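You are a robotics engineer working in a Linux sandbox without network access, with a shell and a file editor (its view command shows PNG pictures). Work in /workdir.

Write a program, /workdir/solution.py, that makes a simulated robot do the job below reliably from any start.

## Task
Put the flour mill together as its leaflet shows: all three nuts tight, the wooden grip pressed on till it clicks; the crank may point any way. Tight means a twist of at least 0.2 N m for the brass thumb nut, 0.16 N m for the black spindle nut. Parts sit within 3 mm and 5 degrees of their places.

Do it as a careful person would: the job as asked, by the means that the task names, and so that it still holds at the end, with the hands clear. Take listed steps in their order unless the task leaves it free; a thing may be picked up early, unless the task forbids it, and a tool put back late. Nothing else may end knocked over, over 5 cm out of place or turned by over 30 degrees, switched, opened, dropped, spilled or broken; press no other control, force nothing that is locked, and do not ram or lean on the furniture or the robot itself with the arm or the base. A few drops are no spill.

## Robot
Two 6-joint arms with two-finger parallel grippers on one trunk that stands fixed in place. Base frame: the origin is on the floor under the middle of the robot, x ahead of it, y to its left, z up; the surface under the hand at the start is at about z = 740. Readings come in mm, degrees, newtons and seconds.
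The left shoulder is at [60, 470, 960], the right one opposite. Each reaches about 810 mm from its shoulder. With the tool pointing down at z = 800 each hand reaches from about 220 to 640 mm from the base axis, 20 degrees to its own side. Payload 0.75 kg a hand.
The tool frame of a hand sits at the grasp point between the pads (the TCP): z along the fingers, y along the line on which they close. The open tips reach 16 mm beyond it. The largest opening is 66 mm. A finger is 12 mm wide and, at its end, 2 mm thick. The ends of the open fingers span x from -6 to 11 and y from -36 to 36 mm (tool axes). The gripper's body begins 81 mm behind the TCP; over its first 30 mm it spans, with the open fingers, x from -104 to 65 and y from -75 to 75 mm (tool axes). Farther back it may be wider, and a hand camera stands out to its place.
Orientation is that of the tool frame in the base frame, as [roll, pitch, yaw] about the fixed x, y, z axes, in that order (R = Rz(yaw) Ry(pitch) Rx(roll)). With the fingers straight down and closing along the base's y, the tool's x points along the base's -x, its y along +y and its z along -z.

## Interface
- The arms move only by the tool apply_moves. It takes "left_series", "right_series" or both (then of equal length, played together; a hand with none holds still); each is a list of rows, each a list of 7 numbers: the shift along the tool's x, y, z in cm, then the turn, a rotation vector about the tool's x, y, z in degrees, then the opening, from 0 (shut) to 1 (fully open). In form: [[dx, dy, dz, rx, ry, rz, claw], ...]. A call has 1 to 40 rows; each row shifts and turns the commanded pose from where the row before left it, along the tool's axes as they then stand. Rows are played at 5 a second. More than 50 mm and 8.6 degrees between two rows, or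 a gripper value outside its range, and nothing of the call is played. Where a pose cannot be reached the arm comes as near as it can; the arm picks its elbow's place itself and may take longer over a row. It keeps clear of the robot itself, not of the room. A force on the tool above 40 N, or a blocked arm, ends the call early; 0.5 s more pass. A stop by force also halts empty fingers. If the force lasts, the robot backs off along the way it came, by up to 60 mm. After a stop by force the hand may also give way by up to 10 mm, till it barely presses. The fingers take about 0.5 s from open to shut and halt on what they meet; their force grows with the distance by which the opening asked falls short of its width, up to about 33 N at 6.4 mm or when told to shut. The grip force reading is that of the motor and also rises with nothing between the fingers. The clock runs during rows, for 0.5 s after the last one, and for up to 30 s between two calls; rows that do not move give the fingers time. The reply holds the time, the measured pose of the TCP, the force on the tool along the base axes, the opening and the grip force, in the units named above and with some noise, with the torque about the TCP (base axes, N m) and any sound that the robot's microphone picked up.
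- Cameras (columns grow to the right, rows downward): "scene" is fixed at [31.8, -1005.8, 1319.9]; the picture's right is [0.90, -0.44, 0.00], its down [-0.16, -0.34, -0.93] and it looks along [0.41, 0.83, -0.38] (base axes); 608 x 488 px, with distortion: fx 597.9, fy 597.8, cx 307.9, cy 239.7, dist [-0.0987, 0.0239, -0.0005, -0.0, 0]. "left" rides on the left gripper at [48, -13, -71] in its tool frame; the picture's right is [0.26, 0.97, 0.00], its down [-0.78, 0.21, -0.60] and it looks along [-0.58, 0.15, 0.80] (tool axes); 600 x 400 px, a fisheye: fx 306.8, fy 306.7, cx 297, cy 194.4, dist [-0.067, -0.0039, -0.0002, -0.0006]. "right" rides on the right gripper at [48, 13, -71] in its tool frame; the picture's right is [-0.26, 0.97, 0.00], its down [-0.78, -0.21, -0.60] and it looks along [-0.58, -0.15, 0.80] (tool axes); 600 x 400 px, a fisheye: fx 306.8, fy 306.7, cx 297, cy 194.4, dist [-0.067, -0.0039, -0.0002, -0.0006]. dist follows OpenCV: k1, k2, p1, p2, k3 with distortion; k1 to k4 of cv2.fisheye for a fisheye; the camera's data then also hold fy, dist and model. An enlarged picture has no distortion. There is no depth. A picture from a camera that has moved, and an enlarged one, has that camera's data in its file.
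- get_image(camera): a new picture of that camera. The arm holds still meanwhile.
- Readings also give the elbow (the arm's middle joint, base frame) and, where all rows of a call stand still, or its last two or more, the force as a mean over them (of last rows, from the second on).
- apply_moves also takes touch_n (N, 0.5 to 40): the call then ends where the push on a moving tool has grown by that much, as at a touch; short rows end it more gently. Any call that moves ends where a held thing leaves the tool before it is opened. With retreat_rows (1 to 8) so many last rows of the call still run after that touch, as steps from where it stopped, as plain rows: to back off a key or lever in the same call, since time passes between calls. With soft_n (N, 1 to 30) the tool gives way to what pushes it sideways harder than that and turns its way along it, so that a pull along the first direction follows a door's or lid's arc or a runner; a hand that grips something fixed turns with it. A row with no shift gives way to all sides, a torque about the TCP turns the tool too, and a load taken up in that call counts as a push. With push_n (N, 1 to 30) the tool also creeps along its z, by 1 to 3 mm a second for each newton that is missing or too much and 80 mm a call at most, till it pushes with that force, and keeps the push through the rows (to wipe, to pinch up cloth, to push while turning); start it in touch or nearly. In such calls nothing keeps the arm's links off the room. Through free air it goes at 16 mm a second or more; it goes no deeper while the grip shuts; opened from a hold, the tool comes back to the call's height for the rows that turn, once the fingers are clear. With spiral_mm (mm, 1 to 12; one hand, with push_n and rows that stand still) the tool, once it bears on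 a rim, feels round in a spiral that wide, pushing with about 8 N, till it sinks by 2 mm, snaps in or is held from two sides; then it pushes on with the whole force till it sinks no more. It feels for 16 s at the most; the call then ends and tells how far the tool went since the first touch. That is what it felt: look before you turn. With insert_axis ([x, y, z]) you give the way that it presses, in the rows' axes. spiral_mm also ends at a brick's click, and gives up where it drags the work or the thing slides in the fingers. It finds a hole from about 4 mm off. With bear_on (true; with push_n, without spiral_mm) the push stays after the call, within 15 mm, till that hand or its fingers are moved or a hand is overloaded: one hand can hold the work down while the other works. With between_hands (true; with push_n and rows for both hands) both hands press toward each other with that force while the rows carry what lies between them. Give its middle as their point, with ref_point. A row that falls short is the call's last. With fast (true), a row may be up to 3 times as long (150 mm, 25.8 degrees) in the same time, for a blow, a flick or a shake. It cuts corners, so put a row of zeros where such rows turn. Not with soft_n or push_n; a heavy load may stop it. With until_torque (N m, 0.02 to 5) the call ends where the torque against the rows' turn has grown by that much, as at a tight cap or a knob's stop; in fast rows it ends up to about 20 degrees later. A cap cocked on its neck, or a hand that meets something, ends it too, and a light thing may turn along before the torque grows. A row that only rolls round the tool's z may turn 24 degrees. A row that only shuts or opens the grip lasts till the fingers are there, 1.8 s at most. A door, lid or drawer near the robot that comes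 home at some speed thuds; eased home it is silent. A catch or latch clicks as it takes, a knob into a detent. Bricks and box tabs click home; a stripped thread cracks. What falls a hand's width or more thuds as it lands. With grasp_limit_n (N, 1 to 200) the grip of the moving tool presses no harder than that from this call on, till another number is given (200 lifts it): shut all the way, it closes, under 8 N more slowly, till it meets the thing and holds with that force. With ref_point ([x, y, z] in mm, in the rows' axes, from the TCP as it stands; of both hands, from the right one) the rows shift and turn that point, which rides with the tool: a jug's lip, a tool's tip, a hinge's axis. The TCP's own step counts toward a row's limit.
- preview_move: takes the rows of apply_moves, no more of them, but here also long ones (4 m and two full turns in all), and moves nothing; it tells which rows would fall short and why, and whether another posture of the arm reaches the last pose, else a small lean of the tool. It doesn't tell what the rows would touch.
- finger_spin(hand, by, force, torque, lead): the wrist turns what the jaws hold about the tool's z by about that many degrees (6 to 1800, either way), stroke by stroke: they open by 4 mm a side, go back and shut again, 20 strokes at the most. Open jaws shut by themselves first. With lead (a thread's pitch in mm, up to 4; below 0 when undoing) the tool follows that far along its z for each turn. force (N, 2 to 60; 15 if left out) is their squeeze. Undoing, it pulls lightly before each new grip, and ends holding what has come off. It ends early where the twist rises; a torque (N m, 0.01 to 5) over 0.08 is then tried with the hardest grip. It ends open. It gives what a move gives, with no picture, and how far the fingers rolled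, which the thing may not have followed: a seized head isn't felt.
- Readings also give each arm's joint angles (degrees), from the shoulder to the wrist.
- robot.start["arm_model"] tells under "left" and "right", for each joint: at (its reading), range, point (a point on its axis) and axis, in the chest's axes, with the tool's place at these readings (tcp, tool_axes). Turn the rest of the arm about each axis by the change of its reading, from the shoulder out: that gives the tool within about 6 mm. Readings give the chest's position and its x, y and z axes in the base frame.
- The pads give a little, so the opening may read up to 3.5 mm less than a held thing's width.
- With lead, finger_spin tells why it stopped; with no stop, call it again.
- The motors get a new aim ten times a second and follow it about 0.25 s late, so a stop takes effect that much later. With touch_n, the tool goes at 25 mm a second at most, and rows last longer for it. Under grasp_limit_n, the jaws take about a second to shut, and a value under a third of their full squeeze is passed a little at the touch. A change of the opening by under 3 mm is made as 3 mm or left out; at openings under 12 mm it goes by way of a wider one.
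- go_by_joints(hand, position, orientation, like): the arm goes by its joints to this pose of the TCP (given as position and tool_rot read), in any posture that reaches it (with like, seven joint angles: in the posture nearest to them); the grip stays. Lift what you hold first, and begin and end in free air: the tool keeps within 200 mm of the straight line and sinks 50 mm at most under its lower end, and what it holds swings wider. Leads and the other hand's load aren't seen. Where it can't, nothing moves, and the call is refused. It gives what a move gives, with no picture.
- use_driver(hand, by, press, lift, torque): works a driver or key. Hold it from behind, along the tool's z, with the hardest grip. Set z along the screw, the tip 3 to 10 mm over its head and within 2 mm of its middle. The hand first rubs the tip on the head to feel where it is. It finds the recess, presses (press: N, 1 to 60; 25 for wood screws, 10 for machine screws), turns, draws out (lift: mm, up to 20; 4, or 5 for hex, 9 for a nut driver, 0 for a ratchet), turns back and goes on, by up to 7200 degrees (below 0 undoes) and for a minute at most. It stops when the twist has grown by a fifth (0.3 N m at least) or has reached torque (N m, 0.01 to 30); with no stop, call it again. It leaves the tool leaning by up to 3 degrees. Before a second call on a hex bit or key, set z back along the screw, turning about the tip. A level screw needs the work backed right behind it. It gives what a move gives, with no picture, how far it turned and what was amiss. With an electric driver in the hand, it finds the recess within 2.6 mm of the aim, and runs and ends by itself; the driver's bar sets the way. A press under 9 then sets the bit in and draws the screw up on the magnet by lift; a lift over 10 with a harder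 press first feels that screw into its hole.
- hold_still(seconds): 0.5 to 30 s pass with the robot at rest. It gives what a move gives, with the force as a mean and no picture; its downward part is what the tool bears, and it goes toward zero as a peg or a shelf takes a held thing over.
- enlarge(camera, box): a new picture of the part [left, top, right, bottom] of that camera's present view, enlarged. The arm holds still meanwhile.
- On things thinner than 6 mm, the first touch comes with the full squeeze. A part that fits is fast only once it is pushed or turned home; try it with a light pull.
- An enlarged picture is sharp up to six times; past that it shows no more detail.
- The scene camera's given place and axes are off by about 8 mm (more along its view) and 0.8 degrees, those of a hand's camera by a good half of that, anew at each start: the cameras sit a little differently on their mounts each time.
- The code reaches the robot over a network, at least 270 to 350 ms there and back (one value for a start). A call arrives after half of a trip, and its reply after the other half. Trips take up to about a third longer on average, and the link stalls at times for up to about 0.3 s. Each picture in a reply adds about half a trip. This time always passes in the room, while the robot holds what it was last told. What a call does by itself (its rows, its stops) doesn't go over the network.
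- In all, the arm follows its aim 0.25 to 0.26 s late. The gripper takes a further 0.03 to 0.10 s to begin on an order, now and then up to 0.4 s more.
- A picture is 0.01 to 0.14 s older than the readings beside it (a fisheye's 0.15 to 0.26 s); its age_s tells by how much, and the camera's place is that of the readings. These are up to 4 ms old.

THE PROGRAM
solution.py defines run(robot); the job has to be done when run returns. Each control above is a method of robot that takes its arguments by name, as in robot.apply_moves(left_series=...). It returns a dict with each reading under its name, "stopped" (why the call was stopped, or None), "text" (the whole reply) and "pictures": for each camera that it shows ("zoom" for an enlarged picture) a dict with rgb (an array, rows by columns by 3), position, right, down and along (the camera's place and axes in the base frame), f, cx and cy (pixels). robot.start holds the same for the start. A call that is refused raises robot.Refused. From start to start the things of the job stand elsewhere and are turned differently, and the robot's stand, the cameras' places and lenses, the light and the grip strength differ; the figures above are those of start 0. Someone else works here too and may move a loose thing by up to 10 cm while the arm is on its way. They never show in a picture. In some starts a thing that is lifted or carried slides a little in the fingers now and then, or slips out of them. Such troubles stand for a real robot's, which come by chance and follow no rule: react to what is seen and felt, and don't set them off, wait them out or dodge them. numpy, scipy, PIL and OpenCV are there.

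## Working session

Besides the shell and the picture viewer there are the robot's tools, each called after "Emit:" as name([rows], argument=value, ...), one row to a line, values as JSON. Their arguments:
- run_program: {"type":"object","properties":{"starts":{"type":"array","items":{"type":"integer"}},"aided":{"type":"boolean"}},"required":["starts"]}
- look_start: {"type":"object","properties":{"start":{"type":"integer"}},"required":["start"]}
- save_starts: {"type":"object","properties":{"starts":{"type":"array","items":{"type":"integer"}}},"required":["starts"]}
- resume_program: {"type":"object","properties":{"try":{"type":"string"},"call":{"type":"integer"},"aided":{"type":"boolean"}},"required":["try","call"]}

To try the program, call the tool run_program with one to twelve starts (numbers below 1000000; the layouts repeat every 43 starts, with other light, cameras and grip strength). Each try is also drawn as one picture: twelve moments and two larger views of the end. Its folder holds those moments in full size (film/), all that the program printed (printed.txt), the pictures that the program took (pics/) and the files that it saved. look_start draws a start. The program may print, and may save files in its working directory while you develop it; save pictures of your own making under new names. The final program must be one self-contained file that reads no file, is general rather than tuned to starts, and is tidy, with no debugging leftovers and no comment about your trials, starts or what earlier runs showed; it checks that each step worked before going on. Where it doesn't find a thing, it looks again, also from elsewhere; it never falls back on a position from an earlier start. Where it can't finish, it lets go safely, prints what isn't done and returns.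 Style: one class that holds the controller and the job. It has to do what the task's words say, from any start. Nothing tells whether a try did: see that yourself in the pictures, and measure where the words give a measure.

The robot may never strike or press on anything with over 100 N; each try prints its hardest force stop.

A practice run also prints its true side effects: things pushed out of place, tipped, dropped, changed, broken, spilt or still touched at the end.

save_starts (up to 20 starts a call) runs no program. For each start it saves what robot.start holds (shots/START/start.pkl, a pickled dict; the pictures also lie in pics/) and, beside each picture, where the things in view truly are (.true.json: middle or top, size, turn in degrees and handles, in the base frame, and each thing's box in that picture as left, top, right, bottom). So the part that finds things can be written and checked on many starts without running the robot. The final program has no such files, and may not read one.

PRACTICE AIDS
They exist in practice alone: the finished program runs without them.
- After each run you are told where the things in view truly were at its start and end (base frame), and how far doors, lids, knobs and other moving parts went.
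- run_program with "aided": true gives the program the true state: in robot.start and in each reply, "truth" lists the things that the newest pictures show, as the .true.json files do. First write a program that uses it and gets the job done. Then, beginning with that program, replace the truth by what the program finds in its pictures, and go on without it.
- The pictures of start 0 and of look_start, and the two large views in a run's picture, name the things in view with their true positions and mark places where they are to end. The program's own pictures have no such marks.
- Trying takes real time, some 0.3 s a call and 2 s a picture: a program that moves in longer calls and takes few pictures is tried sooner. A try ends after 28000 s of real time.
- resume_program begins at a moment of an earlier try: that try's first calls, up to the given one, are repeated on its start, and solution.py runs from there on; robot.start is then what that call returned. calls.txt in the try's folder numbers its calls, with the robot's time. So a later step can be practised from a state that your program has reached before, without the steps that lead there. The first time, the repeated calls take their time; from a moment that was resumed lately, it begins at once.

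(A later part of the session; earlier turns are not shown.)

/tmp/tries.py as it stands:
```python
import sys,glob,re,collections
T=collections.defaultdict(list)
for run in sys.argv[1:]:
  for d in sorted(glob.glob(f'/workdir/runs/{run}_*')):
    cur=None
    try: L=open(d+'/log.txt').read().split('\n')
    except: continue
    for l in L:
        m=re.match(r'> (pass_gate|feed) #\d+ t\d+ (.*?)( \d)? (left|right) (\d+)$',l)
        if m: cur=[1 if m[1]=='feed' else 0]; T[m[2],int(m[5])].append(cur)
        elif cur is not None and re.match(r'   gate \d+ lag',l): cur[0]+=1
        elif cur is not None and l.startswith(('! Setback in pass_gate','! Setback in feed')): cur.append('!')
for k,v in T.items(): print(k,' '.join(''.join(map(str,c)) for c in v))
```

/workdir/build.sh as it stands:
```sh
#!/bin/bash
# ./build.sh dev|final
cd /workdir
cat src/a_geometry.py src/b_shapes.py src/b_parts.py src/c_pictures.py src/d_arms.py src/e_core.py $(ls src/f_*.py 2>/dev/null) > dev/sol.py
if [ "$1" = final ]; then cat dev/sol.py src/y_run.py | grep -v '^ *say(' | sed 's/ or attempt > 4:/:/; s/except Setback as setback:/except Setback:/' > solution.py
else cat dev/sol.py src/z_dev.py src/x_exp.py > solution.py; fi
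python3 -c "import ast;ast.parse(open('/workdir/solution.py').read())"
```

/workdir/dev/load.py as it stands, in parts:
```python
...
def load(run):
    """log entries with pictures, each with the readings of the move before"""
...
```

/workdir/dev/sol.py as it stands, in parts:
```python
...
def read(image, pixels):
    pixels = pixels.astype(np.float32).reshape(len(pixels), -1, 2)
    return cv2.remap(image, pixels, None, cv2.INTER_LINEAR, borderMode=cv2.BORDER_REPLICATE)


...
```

```bash
cd /workdir; cat > /tmp/tw.py <<'EOF'
import pickle,sys,numpy as np
from scipy.spatial.transform import Rotation
np.set_printoptions(precision=2,suppress=True,linewidth=200)
calls,_=pickle.load(open(f'/workdir/runs/{sys.argv[1]}/tap.pkl','rb'))
lo,hi=int(sys.argv[2]),int(sys.argv[3])
for i,(n,kw,r) in enumerate(calls):
    if not lo<=i<=hi or n!='apply_moves': continue
    for h in ('left','right'):
        if h+'_series' in kw:
            rows=np.array(kw[h+'_series']); R=Rotation.from_euler('xyz',r[h+'_tool_rot'],degrees=True).as_matrix()
            print(i,h[0],'rz %.1f'%rows[:,5].sum(),'sh',(rows[:,:3].sum(0)*10).round(1),'claw %.1f'%(rows[-1,6]*66),'j7',r[h+'_joint angles'][6],'Tz %.2f'%(-R[:,2]@r[h+'_wrist_torque']),'T',r[h+'_wrist_torque'],'F',r[h+'_wrist_force'],'w',r[h+'_width'],r[h+'_finger_force'],(r['stopped'] or '')[:30])
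EOF
python3 /tmp/tw.py 045_start60 700 746
```

```text
700 r rz 0.0 sh [0. 0. 0.] claw 36.0 j7 150.8 Tz 0.03 T [-0.13, 0.11, 0.03] F [2.3, 2.2, 0.8] w 35.6 0.1 
701 r rz -0.1 sh [  0.8   0.2 -16.3] claw 36.0 j7 150.8 Tz 0.05 T [0.19, -0.12, 0.05] F [0.5, 0.4, -4.7] w 35.6 0.1 
702 r rz -300.8 sh [0. 0. 0.] claw 36.0 j7 -149.5 Tz 0.04 T [-0.03, -0.09, 0.04] F [5.6, 8.2, -1.8] w 35.6 0.0 
704 r rz -0.0 sh [-2.8  0.4  5.5] claw 36.0 j7 -149.7 Tz -0.00 T [-0.18, 0.07, 0.0] F [6.8, 10.2, -0.3] w 35.6 0.1 
705 r rz -0.0 sh [ 2.9 -0.7 -5.2] claw 36.0 j7 -149.7 Tz -0.02 T [-0.15, 0.17, -0.01] F [5.5, 8.3, -1.1] w 35.6 0.0 
706 r rz -0.0 sh [-0.6  4.1 14.1] claw 36.0 j7 -150.0 Tz -0.00 T [-0.15, 0.07, 0.0] F [-1.0, -0.8, 1.3] w 35.6 0.0 
707 r rz 0.0 sh [0. 0. 0.] claw 22.5 j7 -150.1 Tz -0.01 T [-0.08, -0.02, -0.01] F [-2.3, -3.3, 1.9] w 24.7 12.2 
708 r rz 300.0 sh [0. 0. 0.] claw 22.5 j7 149.4 Tz 0.03 T [-0.1, 0.01, 0.03] F [0.9, 3.2, 3.0] w 24.7 11.8 
709 r rz 0.0 sh [0. 0. 0.] claw 36.0 j7 149.6 Tz 0.01 T [-0.15, 0.1, 0.01] F [2.4, 3.5, 0.9] w 35.6 0.0 
710 r rz -0.0 sh [  0.6   0.2 -10.1] claw 36.0 j7 149.9 Tz 0.01 T [0.12, -0.12, 0.01] F [-1.7, -2.8, -2.7] w 35.6 0.1 
711 r rz -299.9 sh [0. 0. 0.] claw 36.0 j7 -149.5 Tz -0.02 T [0.15, -0.07, -0.02] F [1.9, 0.9, -2.0] w 35.6 0.1 
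713 r rz 0.2 sh [-2.9 -3.   8.3] claw 36.0 j7 -149.9 Tz 0.02 T [-0.18, 0.05, 0.02] F [4.5, 4.3, 1.5] w 35.6 0.0 
714 r rz 0.0 sh [0. 0. 0.] claw 22.5 j7 -149.8 Tz -0.00 T [-0.02, 0.04, 0.0] F [2.1, 2.2, 0.4] w 24.7 12.1 
715 r rz 300.0 sh [0. 0. 0.] claw 22.5 j7 -86.7 Tz -0.15 T [-0.1, 0.12, -0.15] F [1.6, 3.8, 1.6] w 24.7 12.1 stopped in row 4 (right hand):
716 r rz 0.0 sh [0. 0. 0.] claw 36.0 j7 -86.8 Tz -0.00 T [-0.15, 0.08, 0.0] F [1.4, 4.1, 1.1] w 35.6 0.1 
717 r rz -0.1 sh [ -0.6  -2.4 -16. ] claw 36.0 j7 -87.6 Tz -0.02 T [0.08, -0.1, -0.02] F [3.1, 4.0, -3.1] w 35.6 0.1 
718 r rz 67.6 sh [0. 0. 0.] claw 36.0 j7 -20.0 Tz -0.03 T [0.15, -0.03, -0.03] F [0.9, 0.6, -4.0] w 35.6 0.1 
720 r rz -0.2 sh [ 1.5 -1.6 17. ] claw 36.0 j7 -20.5 Tz -0.01 T [0.15, -0.09, -0.01] F [-5.1, -9.1, -0.2] w 35.6 0.0 
721 r rz -0.0 sh [  1.6   0.2 -10.5] claw 36.0 j7 -20.6 Tz -0.02 T [-0.15, 0.06, -0.02] F [6.8, 11.9, -1.0] w 35.6 0.0 
722 r rz -0.0 sh [ 1.1  2.5 -2.8] claw 36.0 j7 -20.6 Tz 0.00 T [0.11, -0.11, 0.0] F [7.3, 10.3, -0.9] w 35.6 0.0 
723 r rz 0.0 sh [0. 0. 0.] claw 0.0 j7 -20.6 Tz 0.06 T [-0.1, 0.01, 0.06] F [6.8, 10.3, 0.7] w 24.2 30.1 
724 r rz 1.5 sh [0. 0. 0.] claw 0.0 j7 -20.1 Tz 0.18 T [-0.07, 0.09, 0.18] F [7.6, 10.9, 0.1] w 24.2 30.2 
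725 r rz 1.5 sh [0. 0. 0.] claw 0.0 j7 -18.9 Tz 0.24 T [-0.2, -0.12, 0.24] F [8.5, 10.9, 0.3] w 24.2 29.9 
726 r rz 1.5 sh [0. 0. 0.] claw 0.0 j7 -17.2 Tz 0.23 T [-0.04, 0.13, 0.23] F [8.6, 11.0, -1.0] w 24.2 29.9 
727 r rz 1.5 sh [0. 0. 0.] claw 0.0 j7 -15.9 Tz 0.23 T [-0.08, 0.18, 0.23] F [9.1, 11.0, -0.3] w 24.2 29.9 
728 r rz 1.5 sh [0. 0. 0.] claw 0.0 j7 -14.8 Tz 0.28 T [-0.19, -0.12, 0.28] F [9.0, 11.1, 0.3] w 24.2 29.7 
729 r rz 1.5 sh [0. 0. 0.] claw 0.0 j7 -13.2 Tz 0.29 T [-0.09, 0.1, 0.29] F [9.0, 11.4, -0.1] w 24.2 29.5 
730 r rz 1.5 sh [0. 0. 0.] claw 0.0 j7 -11.9 Tz 0.31 T [-0.2, -0.15, 0.31] F [7.7, 11.3, 0.2] w 24.4 30.1 
731 r rz 1.5 sh [0. 0. 0.] claw 0.0 j7 -10.4 Tz 0.29 T [-0.04, 0.06, 0.29] F [7.9, 10.1, 0.6] w 24.4 29.8 
732 r rz 1.5 sh [0. 0. 0.] claw 0.0 j7 -8.5 Tz 0.22 T [0.19, -0.07, 0.22] F [4.0, 3.4, -1.1] w 24.7 29.9 
733 r rz 1.5 sh [0. 0. 0.] claw 0.0 j7 -6.7 Tz 0.24 T [0.1, -0.07, 0.24] F [3.8, 4.5, 0.0] w 24.7 29.5 
734 r rz 1.5 sh [0. 0. 0.] claw 0.0 j7 -5.6 Tz 0.23 T [-0.03, -0.19, 0.23] F [4.3, 4.8, -1.1] w 24.7 29.8 
735 r rz 1.5 sh [0. 0. 0.] claw 0.0 j7 -2.3 Tz 0.01 T [0.13, -0.05, 0.01] F [3.0, 4.4, 0.0] w 24.2 30.3 
736 r rz 1.5 sh [0. 0. 0.] claw 0.0 j7 -1.3 Tz 0.03 T [-0.13, -0.01, 0.03] F [5.2, 8.8, -0.4] w 24.2 30.2 
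737 r rz 1.5 sh [0. 0. 0.] claw 0.0 j7 0.3 Tz 0.06 T [0.04, -0.07, 0.06] F [2.1, 0.1, -0.2] w 23.9 29.8 
738 r rz 1.5 sh [0. 0. 0.] claw 0.0 j7 1.4 Tz 0.04 T [0.01, -0.04, 0.04] F [2.1, 1.9, -0.3] w 23.9 30.0 
739 r rz 1.5 sh [0. 0. 0.] claw 0.0 j7 2.9 Tz 0.10 T [0.15, -0.12, 0.1] F [-2.5, -3.4, -0.8] w 23.7 30.0 
740 r rz 1.5 sh [0. 0. 0.] claw 0.0 j7 4.2 Tz 0.10 T [0.12, -0.08, 0.1] F [-1.9, -4.1, -1.8] w 23.4 30.3 
741 r rz 1.5 sh [0. 0. 0.] claw 0.0 j7 5.6 Tz 0.18 T [-0.14, 0.18, 0.18] F [1.4, 1.2, 0.4] w 23.1 30.0 
742 r rz 1.5 sh [0. 0. 0.] claw 0.0 j7 6.8 Tz 0.23 T [-0.08, 0.09, 0.23] F [1.1, 1.2, -0.2] w 23.1 30.1 
743 r rz 1.5 sh [0. 0. 0.] claw 0.0 j7 8.1 Tz 0.23 T [-0.01, 0.0, 0.23] F [0.0, 0.5, 0.5] w 23.1 30.1 
744 r rz 0.0 sh [0. 0. 0.] claw 36.0 j7 9.6 Tz 0.02 T [-0.15, 0.1, 0.02] F [2.4, 2.4, -1.1] w 36.1 0.0 
745 r rz 0.0 sh [-0.  0. -0.] claw 36.0 j7 9.6 Tz 0.07 T [-0.13, 0.11, 0.07] F [2.1, 4.3, -1.3] w 36.1 0.1 
746 r rz 0.0 sh [0. 0. 0.] claw 43.1 j7 9.6 Tz -0.01 T [-0.08, 0.1, -0.01] F [1.3, 2.1, 0.9] w 43.2 0.0 
```

```bash
cd /workdir; cp src/x_full.txt src/x_exp.py; cat src/x_exp.py; python3 - <<'EOF'
p='/workdir/src/a_geometry.py'
s=open(p).read().lstrip("\n")
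doc='''"""Puts the flour mill together as its leaflet shows.

The parts are found by fitting the edges of their models to the pictures. One Kalman filter keeps their poses, along with
the errors of the arms and of the cameras' mounts. The mill is drawn within reach, then each part is picked, lined up under
both hands' cameras, led to its seat and checked there; the nuts are run down and pulled tight, and the grip is pressed on.
"""
'''
if not s.startswith('"""'): open(p,'w').write(doc+s)
EOF
head -12 src/a_geometry.py; ./build.sh dev; python3 -c "import solution" ; ls runs | tail -5
```

```text
def experiment(s):
    mount, fetch = s.mount, s.fetch_mill
    if not s.resumed:
        s.calibrate()
        s.insist(s.survey)
        for n in s.parts():
            T = s.pose(n); B = s.bones(n); c = (B.min(0) + B.max(0)) / 2
            ts = [t for t in s.robot.start.get("truth", []) if NAMES.get(t["name"]) == PARTS[n].kind]
            e = min([norm(c[:2] - t["centre"][:2]) for t in ts] + [999])
            if ts and e > 14: say("note survey", n, c.round(), "off by %.0f" % e)
        say("note missing", s.missing(PARTS))
        s.checkpoint("survey")
    if "drawer" not in s.seated: s.insist(s.fetch_mill, DOCK); s.tell("body"); s.checkpoint("body")
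    for n in list(PARTS)[1:]:
        if n in s.done: continue
        s.insist(s.mount, n)
        s.tell(n)
        if n == "drawer": s.insist(s.fetch_mill, BENCH); s.insist(s.shut_drawer); s.tell(n, "body")
        s.done.append(n)
        s.checkpoint(n)
    s.insist(s.shut_drawer); s.tell("crank", "drawer", "body"); print("all done")
"""Puts the flour mill together as its leaflet shows.

The parts are found by fitting the edges of their models to the pictures. One Kalman filter keeps their poses, along with
the errors of the arms and of the cameras' mounts. The mill is drawn within reach, then each part is picked, lined up under
both hands' cameras, led to its seat and checked there; the nuts are run down and pulled tight, and the grip is pressed on.
"""
from functools import lru_cache
from itertools import combinations, product
from types import SimpleNamespace as Record

import cv2
import numpy as np
045_start55
045_start57
045_start59
045_start60
046_start60
```

Emit:
run_program(starts=[60,87,89,91,93,96], aided=true)

```text
start 60: the program ran to its end; ended at 1982 s after 1029 calls; force stops 1, the hardest at 40 N; side effects: none; picture: runs/047_start60/film.png
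truly, at the start (base frame, mm): red mill body middle [548.0, -2.0, 835.0], turned -96.0 degrees; flour drawer middle [500.0, -155.0, 767.0], turned -90.0 degrees; grey millstone middle [434.0, 204.0, 759.0], turned -90.0 degrees; brass bush middle [514.0, 334.0, 754.0], turned -90.0 degrees; drive shaft middle [649.0, 189.0, 798.0], turned -90.0 degrees; beige millstone middle [434.0, 314.0, 760.0], turned -90.0 degrees; wooden stone casing middle [544.0, 202.0, 771.0], turned -90.0 degrees; copper hopper middle [621.0, 316.0, 770.0], turned -90.0 degrees; black pillar middle [677.0, -180.0, 791.0], turned -90.0 degrees; black pillar middle [677.0, -280.0, 791.0], turned -90.0 degrees; red bridge bar middle [620.0, -230.0, 762.0], turned -90.0 degrees; mill crank middle [558.0, -278.0, 765.0], turned -90.0 degrees; brass thumb nut middle [500.0, -235.0, 757.0], turned -90.0 degrees; brass thumb nut middle [500.0, -305.0, 757.0], turned -90.0 degrees; black spindle nut middle [440.0, -235.0, 758.0], turned -90.0 degrees; wooden crank grip middle [440.0, -305.0, 770.0], turned -90.0 degrees
truly, at the end (base frame, mm): red mill body middle [303.0, -5.0, 835.0], turned -30.0 degrees; flour drawer middle [287.0, -30.0, 768.0], turned -30.0 degrees; grey millstone middle [304.0, -4.0, 804.0], turned -114.0 degrees; brass bush middle [304.0, -4.0, 817.0], turned -144.0 degrees; drive shaft middle [304.0, -4.0, 870.0], turned -166.0 degrees; beige millstone middle [304.0, -4.0, 823.0], turned -103.0 degrees; wooden stone casing middle [304.0, -5.0, 816.0], turned -89.0 degrees; copper hopper middle [304.0, -6.0, 854.0], turned -141.0 degrees; black pillar middle [249.0, 28.0, 836.0], turned -132.0 degrees; black pillar middle [358.0, -36.0, 836.0], turned 39.0 degrees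; red bridge bar middle [303.0, -5.0, 881.0], turned -31.0 degrees; mill crank middle [294.0, -40.0, 919.0], turned -106.0 degrees; brass thumb nut middle [358.0, -37.0, 892.0], turned 166.0 degrees; brass thumb nut middle [248.0, 28.0, 892.0], turned -63.0 degrees; black spindle nut middle [303.0, -5.0, 927.0], turned 116.0 degrees; wooden crank grip middle [283.0, -78.0, 933.0], turned -52.0 degrees
all done

start 87: the program ran to its end; ended at 1889 s after 942 calls; force stops 0; side effects: none; picture: runs/047_start87/film.png
truly, at the start (base frame, mm): red mill body middle [535.0, 21.0, 835.0], turned -125.0 degrees; flour drawer middle [500.0, -155.0, 767.0], turned -90.0 degrees; grey millstone middle [443.0, 204.0, 759.0], turned -87.0 degrees; brass bush middle [516.0, 338.0, 754.0], turned -87.0 degrees; drive shaft middle [658.0, 201.0, 798.0], turned -87.0 degrees; beige millstone middle [437.0, 314.0, 760.0], turned -87.0 degrees; wooden stone casing middle [553.0, 208.0, 771.0], turned -87.0 degrees; copper hopper middle [624.0, 326.0, 770.0], turned -87.0 degrees; black pillar middle [677.0, -180.0, 791.0], turned -90.0 degrees; black pillar middle [677.0, -280.0, 791.0], turned -90.0 degrees; red bridge bar middle [620.0, -230.0, 762.0], turned -90.0 degrees; mill crank middle [558.0, -278.0, 765.0], turned -90.0 degrees; brass thumb nut middle [500.0, -235.0, 757.0], turned -90.0 degrees; brass thumb nut middle [500.0, -305.0, 757.0], turned -90.0 degrees; black spindle nut middle [440.0, -235.0, 758.0], turned -90.0 degrees; wooden crank grip middle [440.0, -305.0, 770.0], turned -90.0 degrees
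truly, at the end (base frame, mm): red mill body middle [303.0, -5.0, 835.0], turned -28.0 degrees; flour drawer middle [288.0, -31.0, 768.0], turned -28.0 degrees; grey millstone middle [303.0, -5.0, 804.0], turned -115.0 degrees; drive shaft middle [303.0, -4.0, 870.0], turned -165.0 degrees; beige millstone middle [303.0, -4.0, 823.0], turned -102.0 degrees; wooden stone casing middle [303.0, -4.0, 816.0], turned -75.0 degrees; copper hopper middle [304.0, -5.0, 854.0], turned -136.0 degrees; black pillar middle [359.0, -35.0, 836.0], turned -61.0 degrees; black pillar middle [247.0, 25.0, 836.0], turned 33.0 degrees; red bridge bar middle [302.0, -4.0, 881.0], turned 152.0 degrees; mill crank middle [294.0, -40.0, 919.0], turned -104.0 degrees; brass thumb nut middle [246.0, 26.0, 892.0], turned -113.0 degrees; brass thumb nut middle [359.0, -35.0, 892.0], turned -65.0 degrees; black spindle nut middle [303.0, -5.0, 927.0], turned -102.0 degrees; wooden crank grip middle [285.0, -78.0, 933.0], turned -43.0 degrees; millstone board middle [545.0, 270.0, 752.0], turned -87.0 degrees
all done

start 89: the program ran to its end; ended at 1969 s after 1021 calls; force stops 0; side effects: none; picture: runs/047_start89/film.png
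truly, at the start (base frame, mm): red mill body middle [513.0, 15.0, 835.0], turned -116.0 degrees; flour drawer middle [500.0, -155.0, 767.0], turned -90.0 degrees; grey millstone middle [443.0, 199.0, 759.0], turned -86.0 degrees; brass bush middle [514.0, 334.0, 754.0], turned -86.0 degrees; drive shaft middle [659.0, 199.0, 798.0], turned -86.0 degrees; beige millstone middle [435.0, 309.0, 760.0], turned -86.0 degrees; wooden stone casing middle [553.0, 205.0, 771.0], turned -86.0 degrees; copper hopper middle [622.0, 324.0, 770.0], turned -86.0 degrees; black pillar middle [677.0, -180.0, 791.0], turned -90.0 degrees; black pillar middle [677.0, -280.0, 791.0], turned -90.0 degrees; red bridge bar middle [620.0, -230.0, 762.0], turned -90.0 degrees; mill crank middle [558.0, -278.0, 765.0], turned -90.0 degrees; brass thumb nut middle [500.0, -235.0, 757.0], turned -90.0 degrees; brass thumb nut middle [500.0, -305.0, 757.0], turned -90.0 degrees; black spindle nut middle [440.0, -235.0, 758.0], turned -90.0 degrees; wooden crank grip middle [440.0, -305.0, 770.0], turned -90.0 degrees
truly, at the end (base frame, mm): red mill body middle [300.0, -3.0, 835.0], turned -29.0 degrees; flour drawer middle [284.0, -28.0, 768.0], turned -29.0 degrees; grey millstone middle [300.0, -3.0, 804.0], turned -111.0 degrees; drive shaft middle [300.0, -2.0, 870.0], turned -165.0 degrees; beige millstone middle [300.0, -2.0, 823.0], turned -103.0 degrees; wooden stone casing middle [299.0, -2.0, 816.0], turned -166.0 degrees; copper hopper middle [299.0, -3.0, 854.0], turned -120.0 degrees; black pillar middle [244.0, 29.0, 836.0], turned -135.0 degrees; black pillar middle [356.0, -33.0, 836.0], turned -60.0 degrees; red bridge bar middle [300.0, -2.0, 881.0], turned -29.0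 degrees; mill crank middle [290.0, -38.0, 919.0], turned -106.0 degrees; brass thumb nut middle [244.0, 28.0, 892.0], turned -84.0 degrees; brass thumb nut middle [356.0, -34.0, 892.0], turned -69.0 degrees; black spindle nut middle [300.0, -3.0, 927.0], turned -125.0 degrees; wooden crank grip middle [280.0, -76.0, 933.0], turned -50.0 degrees; millstone board middle [544.0, 266.0, 752.0], turned -86.0 degrees
all done

start 91: the program ran to its end; ended at 1952 s after 1009 calls; force stops 0; side effects: none; picture: runs/047_start91/film.png
truly, at the start (base frame, mm): red mill body middle [582.0, 10.0, 835.0], turned -69.0 degrees; flour drawer middle [500.0, -155.0, 767.0], turned -90.0 degrees; grey millstone middle [450.0, 210.0, 759.0], turned -90.0 degrees; brass bush middle [530.0, 340.0, 754.0], turned -90.0 degrees; drive shaft middle [665.0, 195.0, 798.0], turned -90.0 degrees; beige millstone middle [450.0, 320.0, 760.0], turned -90.0 degrees; wooden stone casing middle [560.0, 208.0, 771.0], turned -90.0 degrees; copper hopper middle [637.0, 322.0, 770.0], turned -90.0 degrees; black pillar middle [677.0, -180.0, 791.0], turned -90.0 degrees; black pillar middle [677.0, -280.0, 791.0], turned -90.0 degrees; red bridge bar middle [620.0, -230.0, 762.0], turned -90.0 degrees; mill crank middle [558.0, -278.0, 765.0], turned -90.0 degrees; brass thumb nut middle [500.0, -235.0, 757.0], turned -90.0 degrees; brass thumb nut middle [500.0, -305.0, 757.0], turned -90.0 degrees; black spindle nut middle [440.0, -235.0, 758.0], turned -90.0 degrees; wooden crank grip middle [440.0, -305.0, 770.0], turned -90.0 degrees
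truly, at the end (base frame, mm): red mill body middle [297.0, -9.0, 835.0], turned -32.0 degrees; flour drawer middle [280.0, -34.0, 768.0], turned -32.0 degrees; grey millstone middle [297.0, -8.0, 804.0], turned -121.0 degrees; brass bush middle [297.0, -8.0, 817.0], turned -147.0 degrees; drive shaft middle [297.0, -9.0, 870.0], turned -162.0 degrees; beige millstone middle [298.0, -8.0, 823.0], turned -103.0 degrees; wooden stone casing middle [297.0, -9.0, 816.0], turned 177.0 degrees; copper hopper middle [298.0, -8.0, 854.0], turned -117.0 degrees; black pillar middle [243.0, 25.0, 836.0], turned -137.0 degrees; black pillar middle [351.0, -42.0, 836.0], turned 40.0 degrees; red bridge bar middle [298.0, -9.0, 881.0], turned -32.0 degrees; mill crank middle [290.0, -45.0, 919.0], turned -103.0 degrees; brass thumb nut middle [351.0, -43.0, 892.0], turned 26.0 degrees; brass thumb nut middle [243.0, 25.0, 892.0], turned -123.0 degrees; black spindle nut middle [297.0, -9.0, 927.0], turned -89.0 degrees; wooden crank grip middle [281.0, -84.0, 933.0], turned -57.0 degrees
all done

start 93: the program ran to its end; ended at 1820 s after 904 calls; force stops 0; side effects: none; picture: runs/047_start93/film.png
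truly, at the start (base frame, mm): red mill body middle [536.0, 41.0, 835.0], turned -105.0 degrees; flour drawer middle [500.0, -155.0, 767.0], turned -90.0 degrees; grey millstone middle [450.0, 210.0, 759.0], turned -90.0 degrees; brass bush middle [530.0, 340.0, 754.0], turned -90.0 degrees; drive shaft middle [665.0, 195.0, 798.0], turned -90.0 degrees; beige millstone middle [450.0, 320.0, 760.0], turned -90.0 degrees; wooden stone casing middle [560.0, 208.0, 771.0], turned -90.0 degrees; copper hopper middle [637.0, 322.0, 770.0], turned -90.0 degrees; black pillar middle [677.0, -180.0, 791.0], turned -90.0 degrees; black pillar middle [677.0, -280.0, 791.0], turned -90.0 degrees; red bridge bar middle [620.0, -230.0, 762.0], turned -90.0 degrees; mill crank middle [558.0, -278.0, 765.0], turned -90.0 degrees; brass thumb nut middle [500.0, -235.0, 757.0], turned -90.0 degrees; brass thumb nut middle [500.0, -305.0, 757.0], turned -90.0 degrees; black spindle nut middle [440.0, -235.0, 758.0], turned -90.0 degrees; wooden crank grip middle [440.0, -305.0, 770.0], turned -90.0 degrees
truly, at the end (base frame, mm): red mill body middle [302.0, 0.0, 835.0], turned -31.0 degrees; flour drawer middle [285.0, -26.0, 768.0], turned -31.0 degrees; grey millstone middle [302.0, -1.0, 804.0], turned -120.0 degrees; drive shaft middle [302.0, 0.0, 870.0], turned -166.0 degrees; beige millstone middle [302.0, 0.0, 823.0], turned -103.0 degrees; wooden stone casing middle [301.0, 0.0, 816.0], turned -98.0 degrees; copper hopper middle [301.0, -1.0, 854.0], turned -166.0 degrees; black pillar middle [246.0, 32.0, 836.0], turned -45.0 degrees; black pillar middle [356.0, -33.0, 836.0], turned -44.0 degrees; red bridge bar middle [302.0, 0.0, 881.0], turned -31.0 degrees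; mill crank middle [292.0, -36.0, 919.0], turned -107.0 degrees; brass thumb nut middle [357.0, -33.0, 892.0], turned -40.0 degrees; brass thumb nut middle [246.0, 32.0, 892.0], turned -52.0 degrees; black spindle nut middle [302.0, 0.0, 927.0], turned -124.0 degrees; wooden crank grip middle [280.0, -74.0, 933.0], turned -52.0 degrees; crank board middle [555.0, -230.0, 752.0], turned -90.0 degrees
all done

start 96: the program ran to its end; ended at 1985 s after 1010 calls; force stops 0; side effects: none; picture: runs/047_start96/film.png
truly, at the start (base frame, mm): red mill body middle [547.0, 35.0, 835.0], turned -106.0 degrees; flour drawer middle [500.0, -155.0, 767.0], turned -90.0 degrees; grey millstone middle [455.0, 207.0, 759.0], turned -88.0 degrees; brass bush middle [530.0, 339.0, 754.0], turned -88.0 degrees; drive shaft middle [670.0, 199.0, 798.0], turned -88.0 degrees; beige millstone middle [451.0, 316.0, 760.0], turned -88.0 degrees; wooden stone casing middle [565.0, 208.0, 771.0], turned -88.0 degrees; copper hopper middle [638.0, 325.0, 770.0], turned -88.0 degrees; black pillar middle [677.0, -180.0, 791.0], turned -90.0 degrees; black pillar middle [677.0, -280.0, 791.0], turned -90.0 degrees; red bridge bar middle [620.0, -230.0, 762.0], turned -90.0 degrees; mill crank middle [558.0, -278.0, 765.0], turned -90.0 degrees; brass thumb nut middle [500.0, -235.0, 757.0], turned -90.0 degrees; brass thumb nut middle [500.0, -305.0, 757.0], turned -90.0 degrees; black spindle nut middle [440.0, -235.0, 758.0], turned -90.0 degrees; wooden crank grip middle [440.0, -305.0, 770.0], turned -90.0 degrees
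truly, at the end (base frame, mm): red mill body middle [305.0, 0.0, 835.0], turned -28.0 degrees; flour drawer middle [290.0, -26.0, 768.0], turned -28.0 degrees; grey millstone middle [305.0, 0.0, 804.0], turned -111.0 degrees; brass bush middle [306.0, 0.0, 817.0], turned -142.0 degrees; drive shaft middle [305.0, 0.0, 870.0], turned -149.0 degrees; beige millstone middle [306.0, 0.0, 823.0], turned -149.0 degrees; wooden stone casing middle [305.0, 0.0, 816.0], turned 174.0 degrees; copper hopper middle [306.0, -1.0, 854.0], turned -111.0 degrees; black pillar middle [361.0, -30.0, 836.0], turned -53.0 degrees; black pillar middle [249.0, 30.0, 836.0], turned -129.0 degrees; red bridge bar middle [306.0, 0.0, 881.0], turned -28.0 degrees; mill crank middle [273.0, -19.0, 919.0], turned -149.0 degrees; brass thumb nut middle [248.0, 30.0, 892.0], turned -129.0 degrees; brass thumb nut middle [361.0, -30.0, 892.0], turned 36.0 degrees; black spindle nut middle [305.0, 0.0, 927.0], turned -76.0 degrees; wooden crank grip middle [239.0, -40.0, 933.0], turned -41.0 degrees
all done
```

```bash
cd /workdir; grep "^note" runs/047*/log.txt | cut -c1-150; for d in runs/047*; do echo == $d; grep -h "twists" $d/log.txt | python3 -c "
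import sys,re
print([max(map(float,re.findall(r'-?\d+\.\d*',l))) for l in sys.stdin])"; grep -c "snap" $d/log.txt; grep -i "crack\|thud" $d/log.txt | cut -c1-200; done; grep -n "40 N\|force" runs/047_start60/log.txt | cut -c1-260 | head; python3 /tmp/tries.py 047
```

```text
runs/047_start60/log.txt:note survey crank [ 782. -280.  755.] off by 224
runs/047_start60/log.txt:note survey spindle nut [ 552. -234.  748.] off by 112
runs/047_start60/log.txt:note missing []
runs/047_start60/log.txt:note the crank is not where it was
runs/047_start87/log.txt:note survey crank [ 738. -314.  764.] off by 183
runs/047_start87/log.txt:note survey spindle nut [ 548. -327.  748.] off by 142
runs/047_start87/log.txt:note missing []
runs/047_start87/log.txt:note the crank is not where it was
runs/047_start89/log.txt:note survey drawer [ 517. -154.  769.] off by 17
runs/047_start89/log.txt:note missing []
runs/047_start89/log.txt:note the beige stone is not where it was
runs/047_start91/log.txt:note survey drawer [ 518. -149.  767.] off by 19
runs/047_start91/log.txt:note survey pillar 1 [ 689. -171.  790.] off by 15
runs/047_start91/log.txt:note missing []
runs/047_start93/log.txt:note missing []
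runs/047_start96/log.txt:note survey drawer [ 514. -159.  770.] off by 15
runs/047_start96/log.txt:note missing []
runs/047_start96/log.txt:note the bush is not where it was
runs/047_start96/log.txt:note the thumb nut 2 does not show on its rod
== runs/047_start60
[0.26, 0.33, 0.28, 0.32]
1
== runs/047_start87
[0.34, 0.38, 0.32]
1
== runs/047_start89
[0.34, 0.3, 0.29]
1
== runs/047_start91
[0.34, 0.32, 0.28]
1
== runs/047_start93
[0.09, 0.33, 0.32, 0.33]
1
== runs/047_start96
[0.37, 0.32, 0.28]
1
258:   #216 apply_moves stopped in row 11 (right hand): the force on the tool passed its limit at 40 N (the readings are from after the stop); the commanded pose is now the measured one stopped in row 11 (right hand): the force on the tool passed its limit at 
('drawer', 106) 4 1 3 9 1 7
('grey stone', 134) 1 1 1 1 1 2
('bush', 116) 2 1 1 1 1 1
('shaft', 107) 1 1 1 1 1 1
('beige stone', 105) 1 1 1 1 1 1
('casing', 134) 1 1 1 1 1 1
('casing', 38) 1 1 1 1 1 1
('hopper', 95) 1 1 1 1 1 1
('hopper', 6) 1 1 1 3 1 1
('pillar', 102) 1 1 1 1 1 1 1 1 1 1 1 1
('bridge', 41) 1 1 3 1 1 2
('bridge', 29) 1 1 6 4 1 2
('bridge', 20) 1 1 2 3 1 1
('thumb nut', 13) 1 1 1 1 1 1 1 1 1 1 1 1
('crank', 12) 1 1 1 1 1 1
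('spindle nut', 11) 1 1 1 1 1 1
('grip', 18) 1 2 1 1 1 1
```

View /workdir/runs/047_start60/film.png

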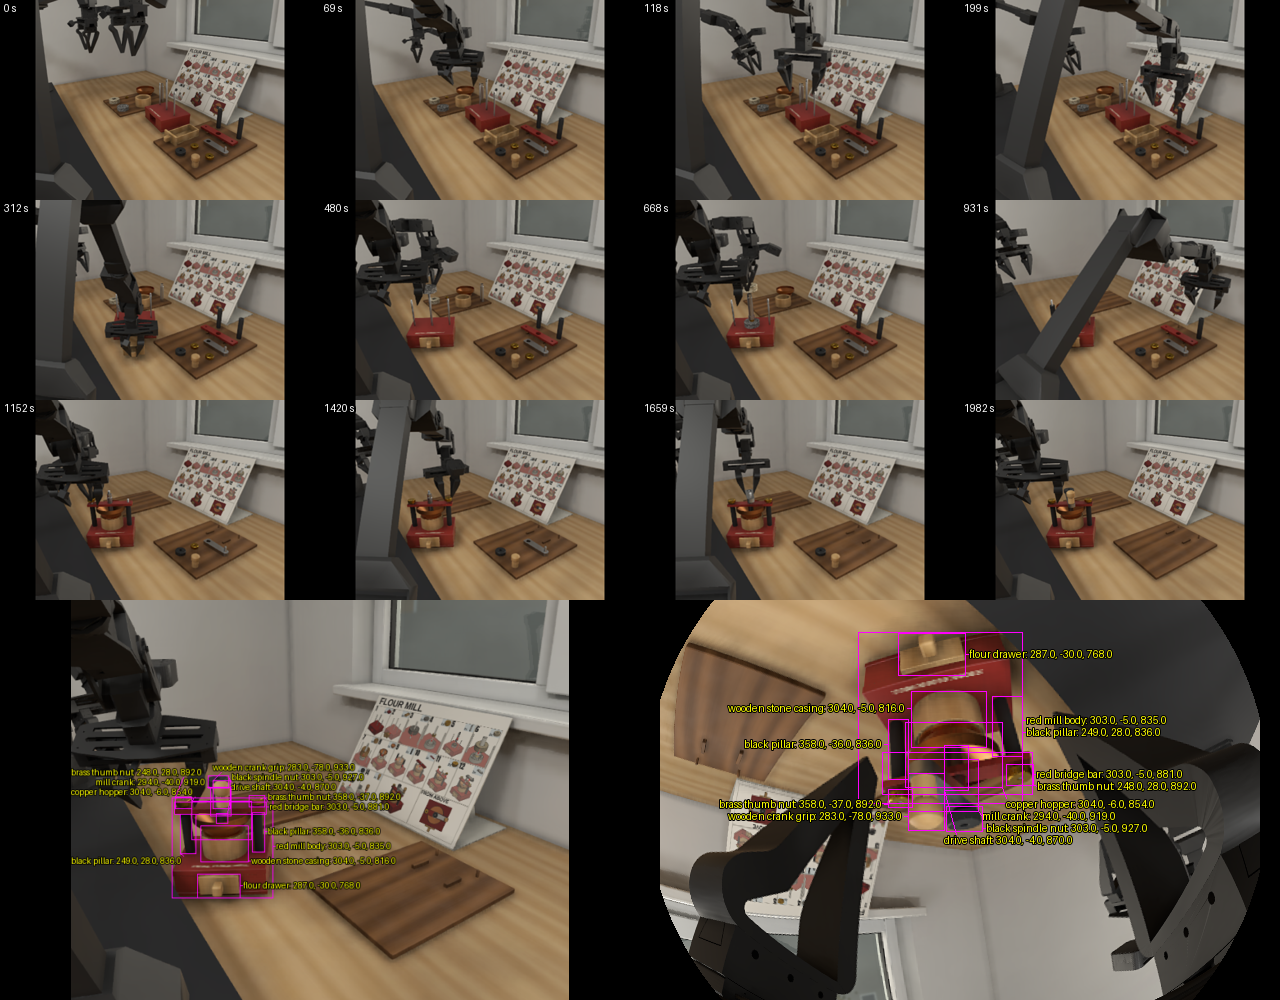

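```bash
cd /workdir; sed -n 225,285p runs/047_start60/log.txt | cut -c1-210; grep -n "thumb nut 2 does not" -B14 -A16 runs/047_start96/log.txt | cut -c1-170 | head -70
```

```text
   #199 left  to [313.  32. 823.] err [13.9  9.4 -7.2  0.9 -0.1  1.4] F [ 11.  -9. -12.] w 5.7 strain [ 1.8 -1.   0.3  1.1 -0.  -0.4]
   #199 right to [426. -29. 823.] err [ 5.5 -5.7 -7.7 -0.7 -0.2  0.2] F [14. 10. -8.] w 5.7 strain [ 0.6 -1.   0.7  0.7 -0.2  0.5]
   #200 left  to [281.  31. 823.] err [-1.4  5.1 -6.8  0.9  0.4 -0.3] F [  8.  -7. -14.] w 5.7 strain [ 2.  -1.4 -0.3  0.3 -0.2  0.6]
   #200 right to [394. -29. 823.] err [-6.8 -1.1 -8.1 -1.3  0.7  0.5] F [  8.   5. -14.] w 5.7 strain [ 0.1 -1.5  0.2  1.3 -0.4  0. ]
   #201 left  to [248.  30. 823.] err [-3.5  0.3 -4.3  0.7  0.4  0. ] F [  8.  -9. -20.] w 5.7 strain [ 1.6 -1.9 -0.1  1.4 -0.5 -0.9]
   #201 right to [362. -30. 823.] err [-5.6  0.8 -8.2 -0.4  0.8  0.2] F [ 11.  10. -15.] w 5.5 strain [-0.1 -2.3 -0.2  0.9 -0.1  0.2]
   #202 left  to [245.  30. 819.] err [-0.7  0.  -0.2  0.1 -0.2  0. ] F [ 2. -7. -9.] w 5.7
   #202 right to [356. -29. 815.] err [-0.3 -0.1  0.  -0.1 -0.1 -0. ] F [ 4.  4. -7.] w 5.5
   #203 squeeze {'left': 36, 'right': 36} [(35.6, 0.1), (35.6, 0.1)]
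   #204 left  to [237.  64. 880.] err [-0.1  0.4  0.6  0.2  0.2  0.2] F [ 4. -6. -4.] w 35.6
   #204 right to [375. -58. 877.] err [ 0.  -0.1 -1.2  0.  -0.  -0.2] F [ 1.  1. -6.] w 35.6
   #205 squeeze {'left': 66, 'right': 66} [(65.5, 0.1), (65.5, 0.0)]
   v113 left  body          ok  0.75 n1119 u0.8 [ 1.2 -3.6  0.7 -0.  -0.  -0.7] 0.9s
   v114 right body          ok  0.84 n1010 u1.5 [ 0.2  0.2 -0.3 -0.1 -0.1 -0.2] 0.3s
> shut_drawer #207 t402
> inspect #207 t402 drawer 30
   #208 left  to [179. 161. 980.] err [ 1.2  0.1  4.1 -0.4 -0.5  0.1] F [ 3. -6.  0.] w 65.5
   #208 right to [ 177. -167.  980.] err [-0.5  2.3  5.3  0.7 -0.1 -0.2] F [ 2.  5. -0.] w 65.5
   v115 left  body          ok  0.81 n1442 u1.4 [ 0.3  0.8  0.9  0.  -0.   0.1] 0.4s
   v116 right body          ok  0.81 n1067 u2.0 [ 0.6 -0.5 -1.7 -0.2 -0.  -0. ] 0.3s
   inspect drawer [ 0.65  0.65  0.73  0.77  0.75  0.58  0.31  0.26  0.15  0.06  0.   -0.   -0.02]
   v115 left  drawer        ok  0.73 n  83 u2.3 [-0.9 -0.5 -0.1  0.6 -0.2 -0.2] 0.1s
   v116 right drawer        ok  0.87 n 228 u2.2 [-0.1  0.6  0.3  0.3 -0.4  0.1] 0.1s
   seat drawer [-8.07  0.8   0.46] lean 1.0 yaw -0.1
   poise drawer right cost 17.9 yaw -249 tilt 30
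   #211 right to [ 243. -113.  806.] err [ 2.4 -2.4 -5.  -0.8  0.2 -0.4] F [1. 0. 3.] w 65.5
   #211 left  to [178. 162. 980.] err [ 0.1  1.2 -1.4  0.2  0.   0.1] F [0. 1. 2.] w 65.5
   v117 right drawer        ok  0.81 n  84 u1.3 [ 0.8 -0.4 -0.7 -0.  -0.  -0. ] 0.1s
   v117 right body          ok  0.62 n 423 u1.7 [ 0.  -0.2 -0.  -0.1 -0.2 -0. ] 0.1s
   v118 left  drawer        ok  0.74 n  55 u0.5 [-0.1 -0.1 -0.   0.1 -0.  -0. ] 0.1s
   v118 left  body          ok  0.76 n1049 u1.7 [ 0.2  0.2 -0.1  0.   0.   0. ] 0.2s
   #214 squeeze {'right': 0} [(0.0, 23.1)]
   #215 right to [ 244. -112.  786.] err [-1.2 -1.4 -0.9 -0.4  0.4  0.6] F [-3. -4.  3.] w 0.0
   #216 apply_moves stopped in row 11 (right hand): the force on the tool passed its limit at 40 N (the readings are from after the stop); the commanded pose is now the measured one stopped in row 11 (right han
   #216 right to [254. -95. 786.] err [-1.2 -2.8 -0.4  0.   0.   0.4] F [ 0. -1.  1.] w 0.0 strain [0. 0. 0. 0. 0. 0.]
   #217 right to [ 243. -113.  786.] err [ 1.7  0.4 -1.4 -0.3 -0.1 -0.4] F [ 5.  5. -4.] w 0.0
   #218 right to [ 245. -113.  785.] err [ 0.  -0.1  0.1 -0.  -0.  -0. ] F [ 4.  4. -5.] w 0.0
   #219 squeeze {'right': 7.0} [(6.0, 0.1)]
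   #220 right to [ 245. -113.  966.] err [-0.5 -1.6  0.9  0.   0.1 -0.2] F [ 1.  1. -4.] w 6.0
   #221 squeeze {'right': 66} [(65.8, 0.0)]
   #222 right to [ 177. -166.  979.] err [ 1.2 -0.3  1.9  0.6 -0.1 -0.1] F [3. 5. 0.] w 65.8
> inspect #222 t441 drawer 30
   v119 left  body          ok  0.81 n1427 u1.4 [ 0.4  0.5  0.1  0.  -0.   0. ] 0.4s
   v120 right body          ok  0.84 n1031 u1.5 [ 0.5  0.2 -0.8 -0.1 -0.  -0. ] 0.3s
   inspect drawer [ 0.88  0.81  0.61  0.36  0.32  0.18  0.05 -0.01 -0.01 -0.03 -0.02  0.02  0.02]
   v119 left  drawer        ok  0.94 n  35 u0.7 [ 0.2  0.3 -0.4  0.  -0.  -0.3] 0.0s
   v120 right drawer        ok  0.91 n 213 u2.5 [-0.6  0.3  0.1  0.7 -0.5  0.1] 0.1s
   seat drawer [ 0.32  0.66 -0.29] lean 0.9 yaw -0.2
   est drawer [289.  -19.3 769. ] z 751.5..786.4 yaw -29.4 lean 0.9 true [([287.0, -29.0, 768.0], [751.0, 786.0], -29.0, 0)]
   est body [301.4  -1.9 838.6] z 745.2..932.1 yaw -29.2 lean 0.1 true [([303.0, -3.0, 835.0], [740.0, 930.0], -29.0, 0)]
checkpoint drawer call 224
> stand_up #224 t441 grey stone
   plan grey stone left cost 21.5 tilt 0 swing -2 place 21.5 [260  48] 6.2s
> grasp #224 t441 grey stone 21.54982410259621 left
   #225 left  to [435. 204. 845.] err [ 2.  -1.2  1.8 -0.4 -0.2  0.2] F [-0. -0.  2.] w 65.5
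   #225 right to [ 177. -166.  979.] err [ 0.7  0.4 -3.9 -0.6  0.2  0.2] F [-1. -3. -1.] w 65.8
   v121 left  grey stone    ok  0.77 n 503 u0.6 [-3.1  1.8 -0.6 -0.  -0.1  0. ] 0.4s
   #227 left  to [432. 206. 794.] err [ 0.2  0.4  0.6  0.1 -0.1 -0.1] F [ 1. -1.  2.] w 65.5
   v122 left  grey stone    ok  0.73 n 521 u0.4 [ 0.  -0.3  0.2  0.  -0.   0. ] 0.5s
   #229 squeeze {'left': 76} [(65.5, 0.0)]
   #230 left  to [432. 206. 771.] err [-0.5  0.6 -1.1  0.2  0.2 -0.1] F [-1.  1.  3.] w 65.5
1467-   v278 right thumb nut 2   ok  0.71 n 317 u0.5 [ 0.1  0.2  0.4 -0.  -0.   0. ] 0.2s
1468-   v278 right body          ok  0.67 n  83 u2.8 [-0.   0.4  0.6  0.  -0.   0. ] 0.1s
1469-   v278 right bridge        ok  0.55 n 185 u2.5 [-0.  -0.1 -0.3 -0.1 -0.1 -0.1] 0.1s
1470-   #757 right to [358. -34. 910.] err [-1.7 -0.4 -0.8 -0.   0.4  0.1] F [ 7. 11.  0.] w 35.8
1471-   #758 right to [358. -34. 910.] err [ 0.1 -1.3 -0.3 -0.2 -0.2  0. ] F [-1. -1. -2.] w 35.8
1472-   nut [ -0.3 -64.8 146.9] off [ 0.1 -1.3 -0.3]
1473-   #759 squeeze {'right': 22.5} [(24.7, 10.0)]
1474-   #760 apply_moves stopped in row 6 (right hand): the held thing left the tool; the commanded pose is now the measured one stopped in row 6 (right hand): the held t
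1475-   #760 roll 300 -> -29.629110288146066 [362.8 -40.9 913.1] F [1. 0. 0.] w 21.7 0.1
1476-   #761 squeeze {'right': 36} [(35.8, 0.2)]
1477-   #762 roll 10 -> -20.35740027722603 [362.8 -41.5 912.7] F [3. 5. 2.] w 35.8 0.1
1478-   v279 right thumb nut 2   REJ 0.19 n 246 u1.1 [-0.7  0.2  0.2  0.   0.   0. ] 0.3s
1479-   v279 right body          REJ 0.02 n  29 u1.2 [-0.6 -0.5 -0.3 -0.   0.   0. ] 0.1s
1480-   v279 right bridge        REJ 0.07 n 105 u3.0 [-1.8  0.7 -0.2 -0.   0.  -0. ] 0.1s
1481:! Setback in tighten the thumb nut 2 does not show on its rod
1482:note the thumb nut 2 does not show on its rod
1483-   #764 right to [363. -42. 912.] err [-0.7  0.2 -0.1  0.  -0.1  0.1] F [3. 5. 1.] w 35.8
1484-   #765 squeeze {'right': 42.8} [(42.7, 0.0)]
1485-   #766 right to [362. -42. 952.] err [-0.  -0.4  2.3 -0.  -0.1 -0.2] F [ 0.  1. -4.] w 42.7
1486-   #767 squeeze {'right': 66} [(65.8, 0.1)]
1487-> recover #767 t1529 thumb nut 2
1488-> inspect #767 t1529 thumb nut 2 17
1489-   #768 right to [ 178. -165.  978.] err [-0.8 -1.3  5.1  0.9 -0.3  0.1] F [3. 5. 1.] w 65.8
1490-   v280 left  body          JLT 0.73 n 775 u1.7 [ 5.7  0.8 -1.1  0.1 -0.   3.6] 0.9s
1491-   v281 right body          ok  0.78 n 676 u1.6 [-0.6  1.2 -0.3 -0.   0.1  0. ] 0.3s
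1492-   inspect thumb nut 2 [0.72 0.71 0.56 0.31 0.36 0.33 0.16 0.13]
1493-   v280 left  thumb nut 2   ok  0.71 n  79 u1.8 [ 0.3  0.   1.2 -0.   0.1  0. ] 0.1s
1494-   v281 right thumb nut 2   ok  0.74 n 100 u0.9 [ 0.1 -0.1 -0.2  0.  -0.1 -0. ] 0.1s
1495-   seat thumb nut 2 [ 0.1  -0.45  1.01] lean 0.0 yaw 50.0
1496-> tighten #770 t1532 thumb nut 2
1497-   #771 right to [365. -29. 941.] err [-1.7  0.8 -6.2 -0.8  0.4  0. ] F [ 1. -1.  3.] w 35.8
1498-   #771 left  to [183. 163. 978.] err [-0.8  0.8 -7.9  1.   0.5 -0.1] F [-0. -1.  3.] w 66.0
```

```bash
cd /workdir; rm -rf src_bak11; cp -r src src_bak11; ./build.sh final; wc solution.py; grep -n "say(\|open(\|pickle\|truth\|print(" solution.py; python3 -m pyflakes solution.py 2>/dev/null | head; grep -n "#" solution.py | grep -v "# -----" | cut -c1-170; python3 -c "import solution"; cp solution.py /workdir/dev/final_v1.py
```

```text
 1825 12125 96923 solution.py
1818:            print("The mill is put together.")
1820:            print(f"Stopped, as {error}. Not done:", ", ".join(name for name in list(PARTS)[1:] if name not in self.done))
331:PAD = np.array([1.0, 0, 9])  # the point of the tool between the pads that takes a part
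332:TIP = np.array([2.5, 0, 16])  # the middle of the shut fingers' ends
333:DOCK = (400, 10, 60)         # x, y and heading of the mill that leave room in front of it for the drawer
334:BENCH = (305, 0, 62)         # x, y and heading at which both hands reach the mill from straight above
335:SITES = [(320, 280), (320, 360), (320, 200), (440, 520)]  # free spots on the table, to the left and likewise to the right
336:PLATFORM = (170, 857)        # front and top of the robot's own stand
337:ROUNDS = [([(560, 170), (560, 310), (560, -170), (560, -310)], 400),  # spots to overlook, and from how far
621:SAG = np.array([0, -1.05, -0.45, 0, 0, 0])          # aim less angle of a joint in the middle of its play
622:PLAY = np.array([0.1, 0.72, 0.3, 0.12, 0.15, 0.15])  # friction holds a joint this far to either side
623:REACH = 594                                          # from the shoulder to the wrist
624:WRIST = 200                                          # from the wrist to the TCP
1766:        if PARTS[name].kind in ("shaft", "pillar"):  # these would not go back onto their pegs
```

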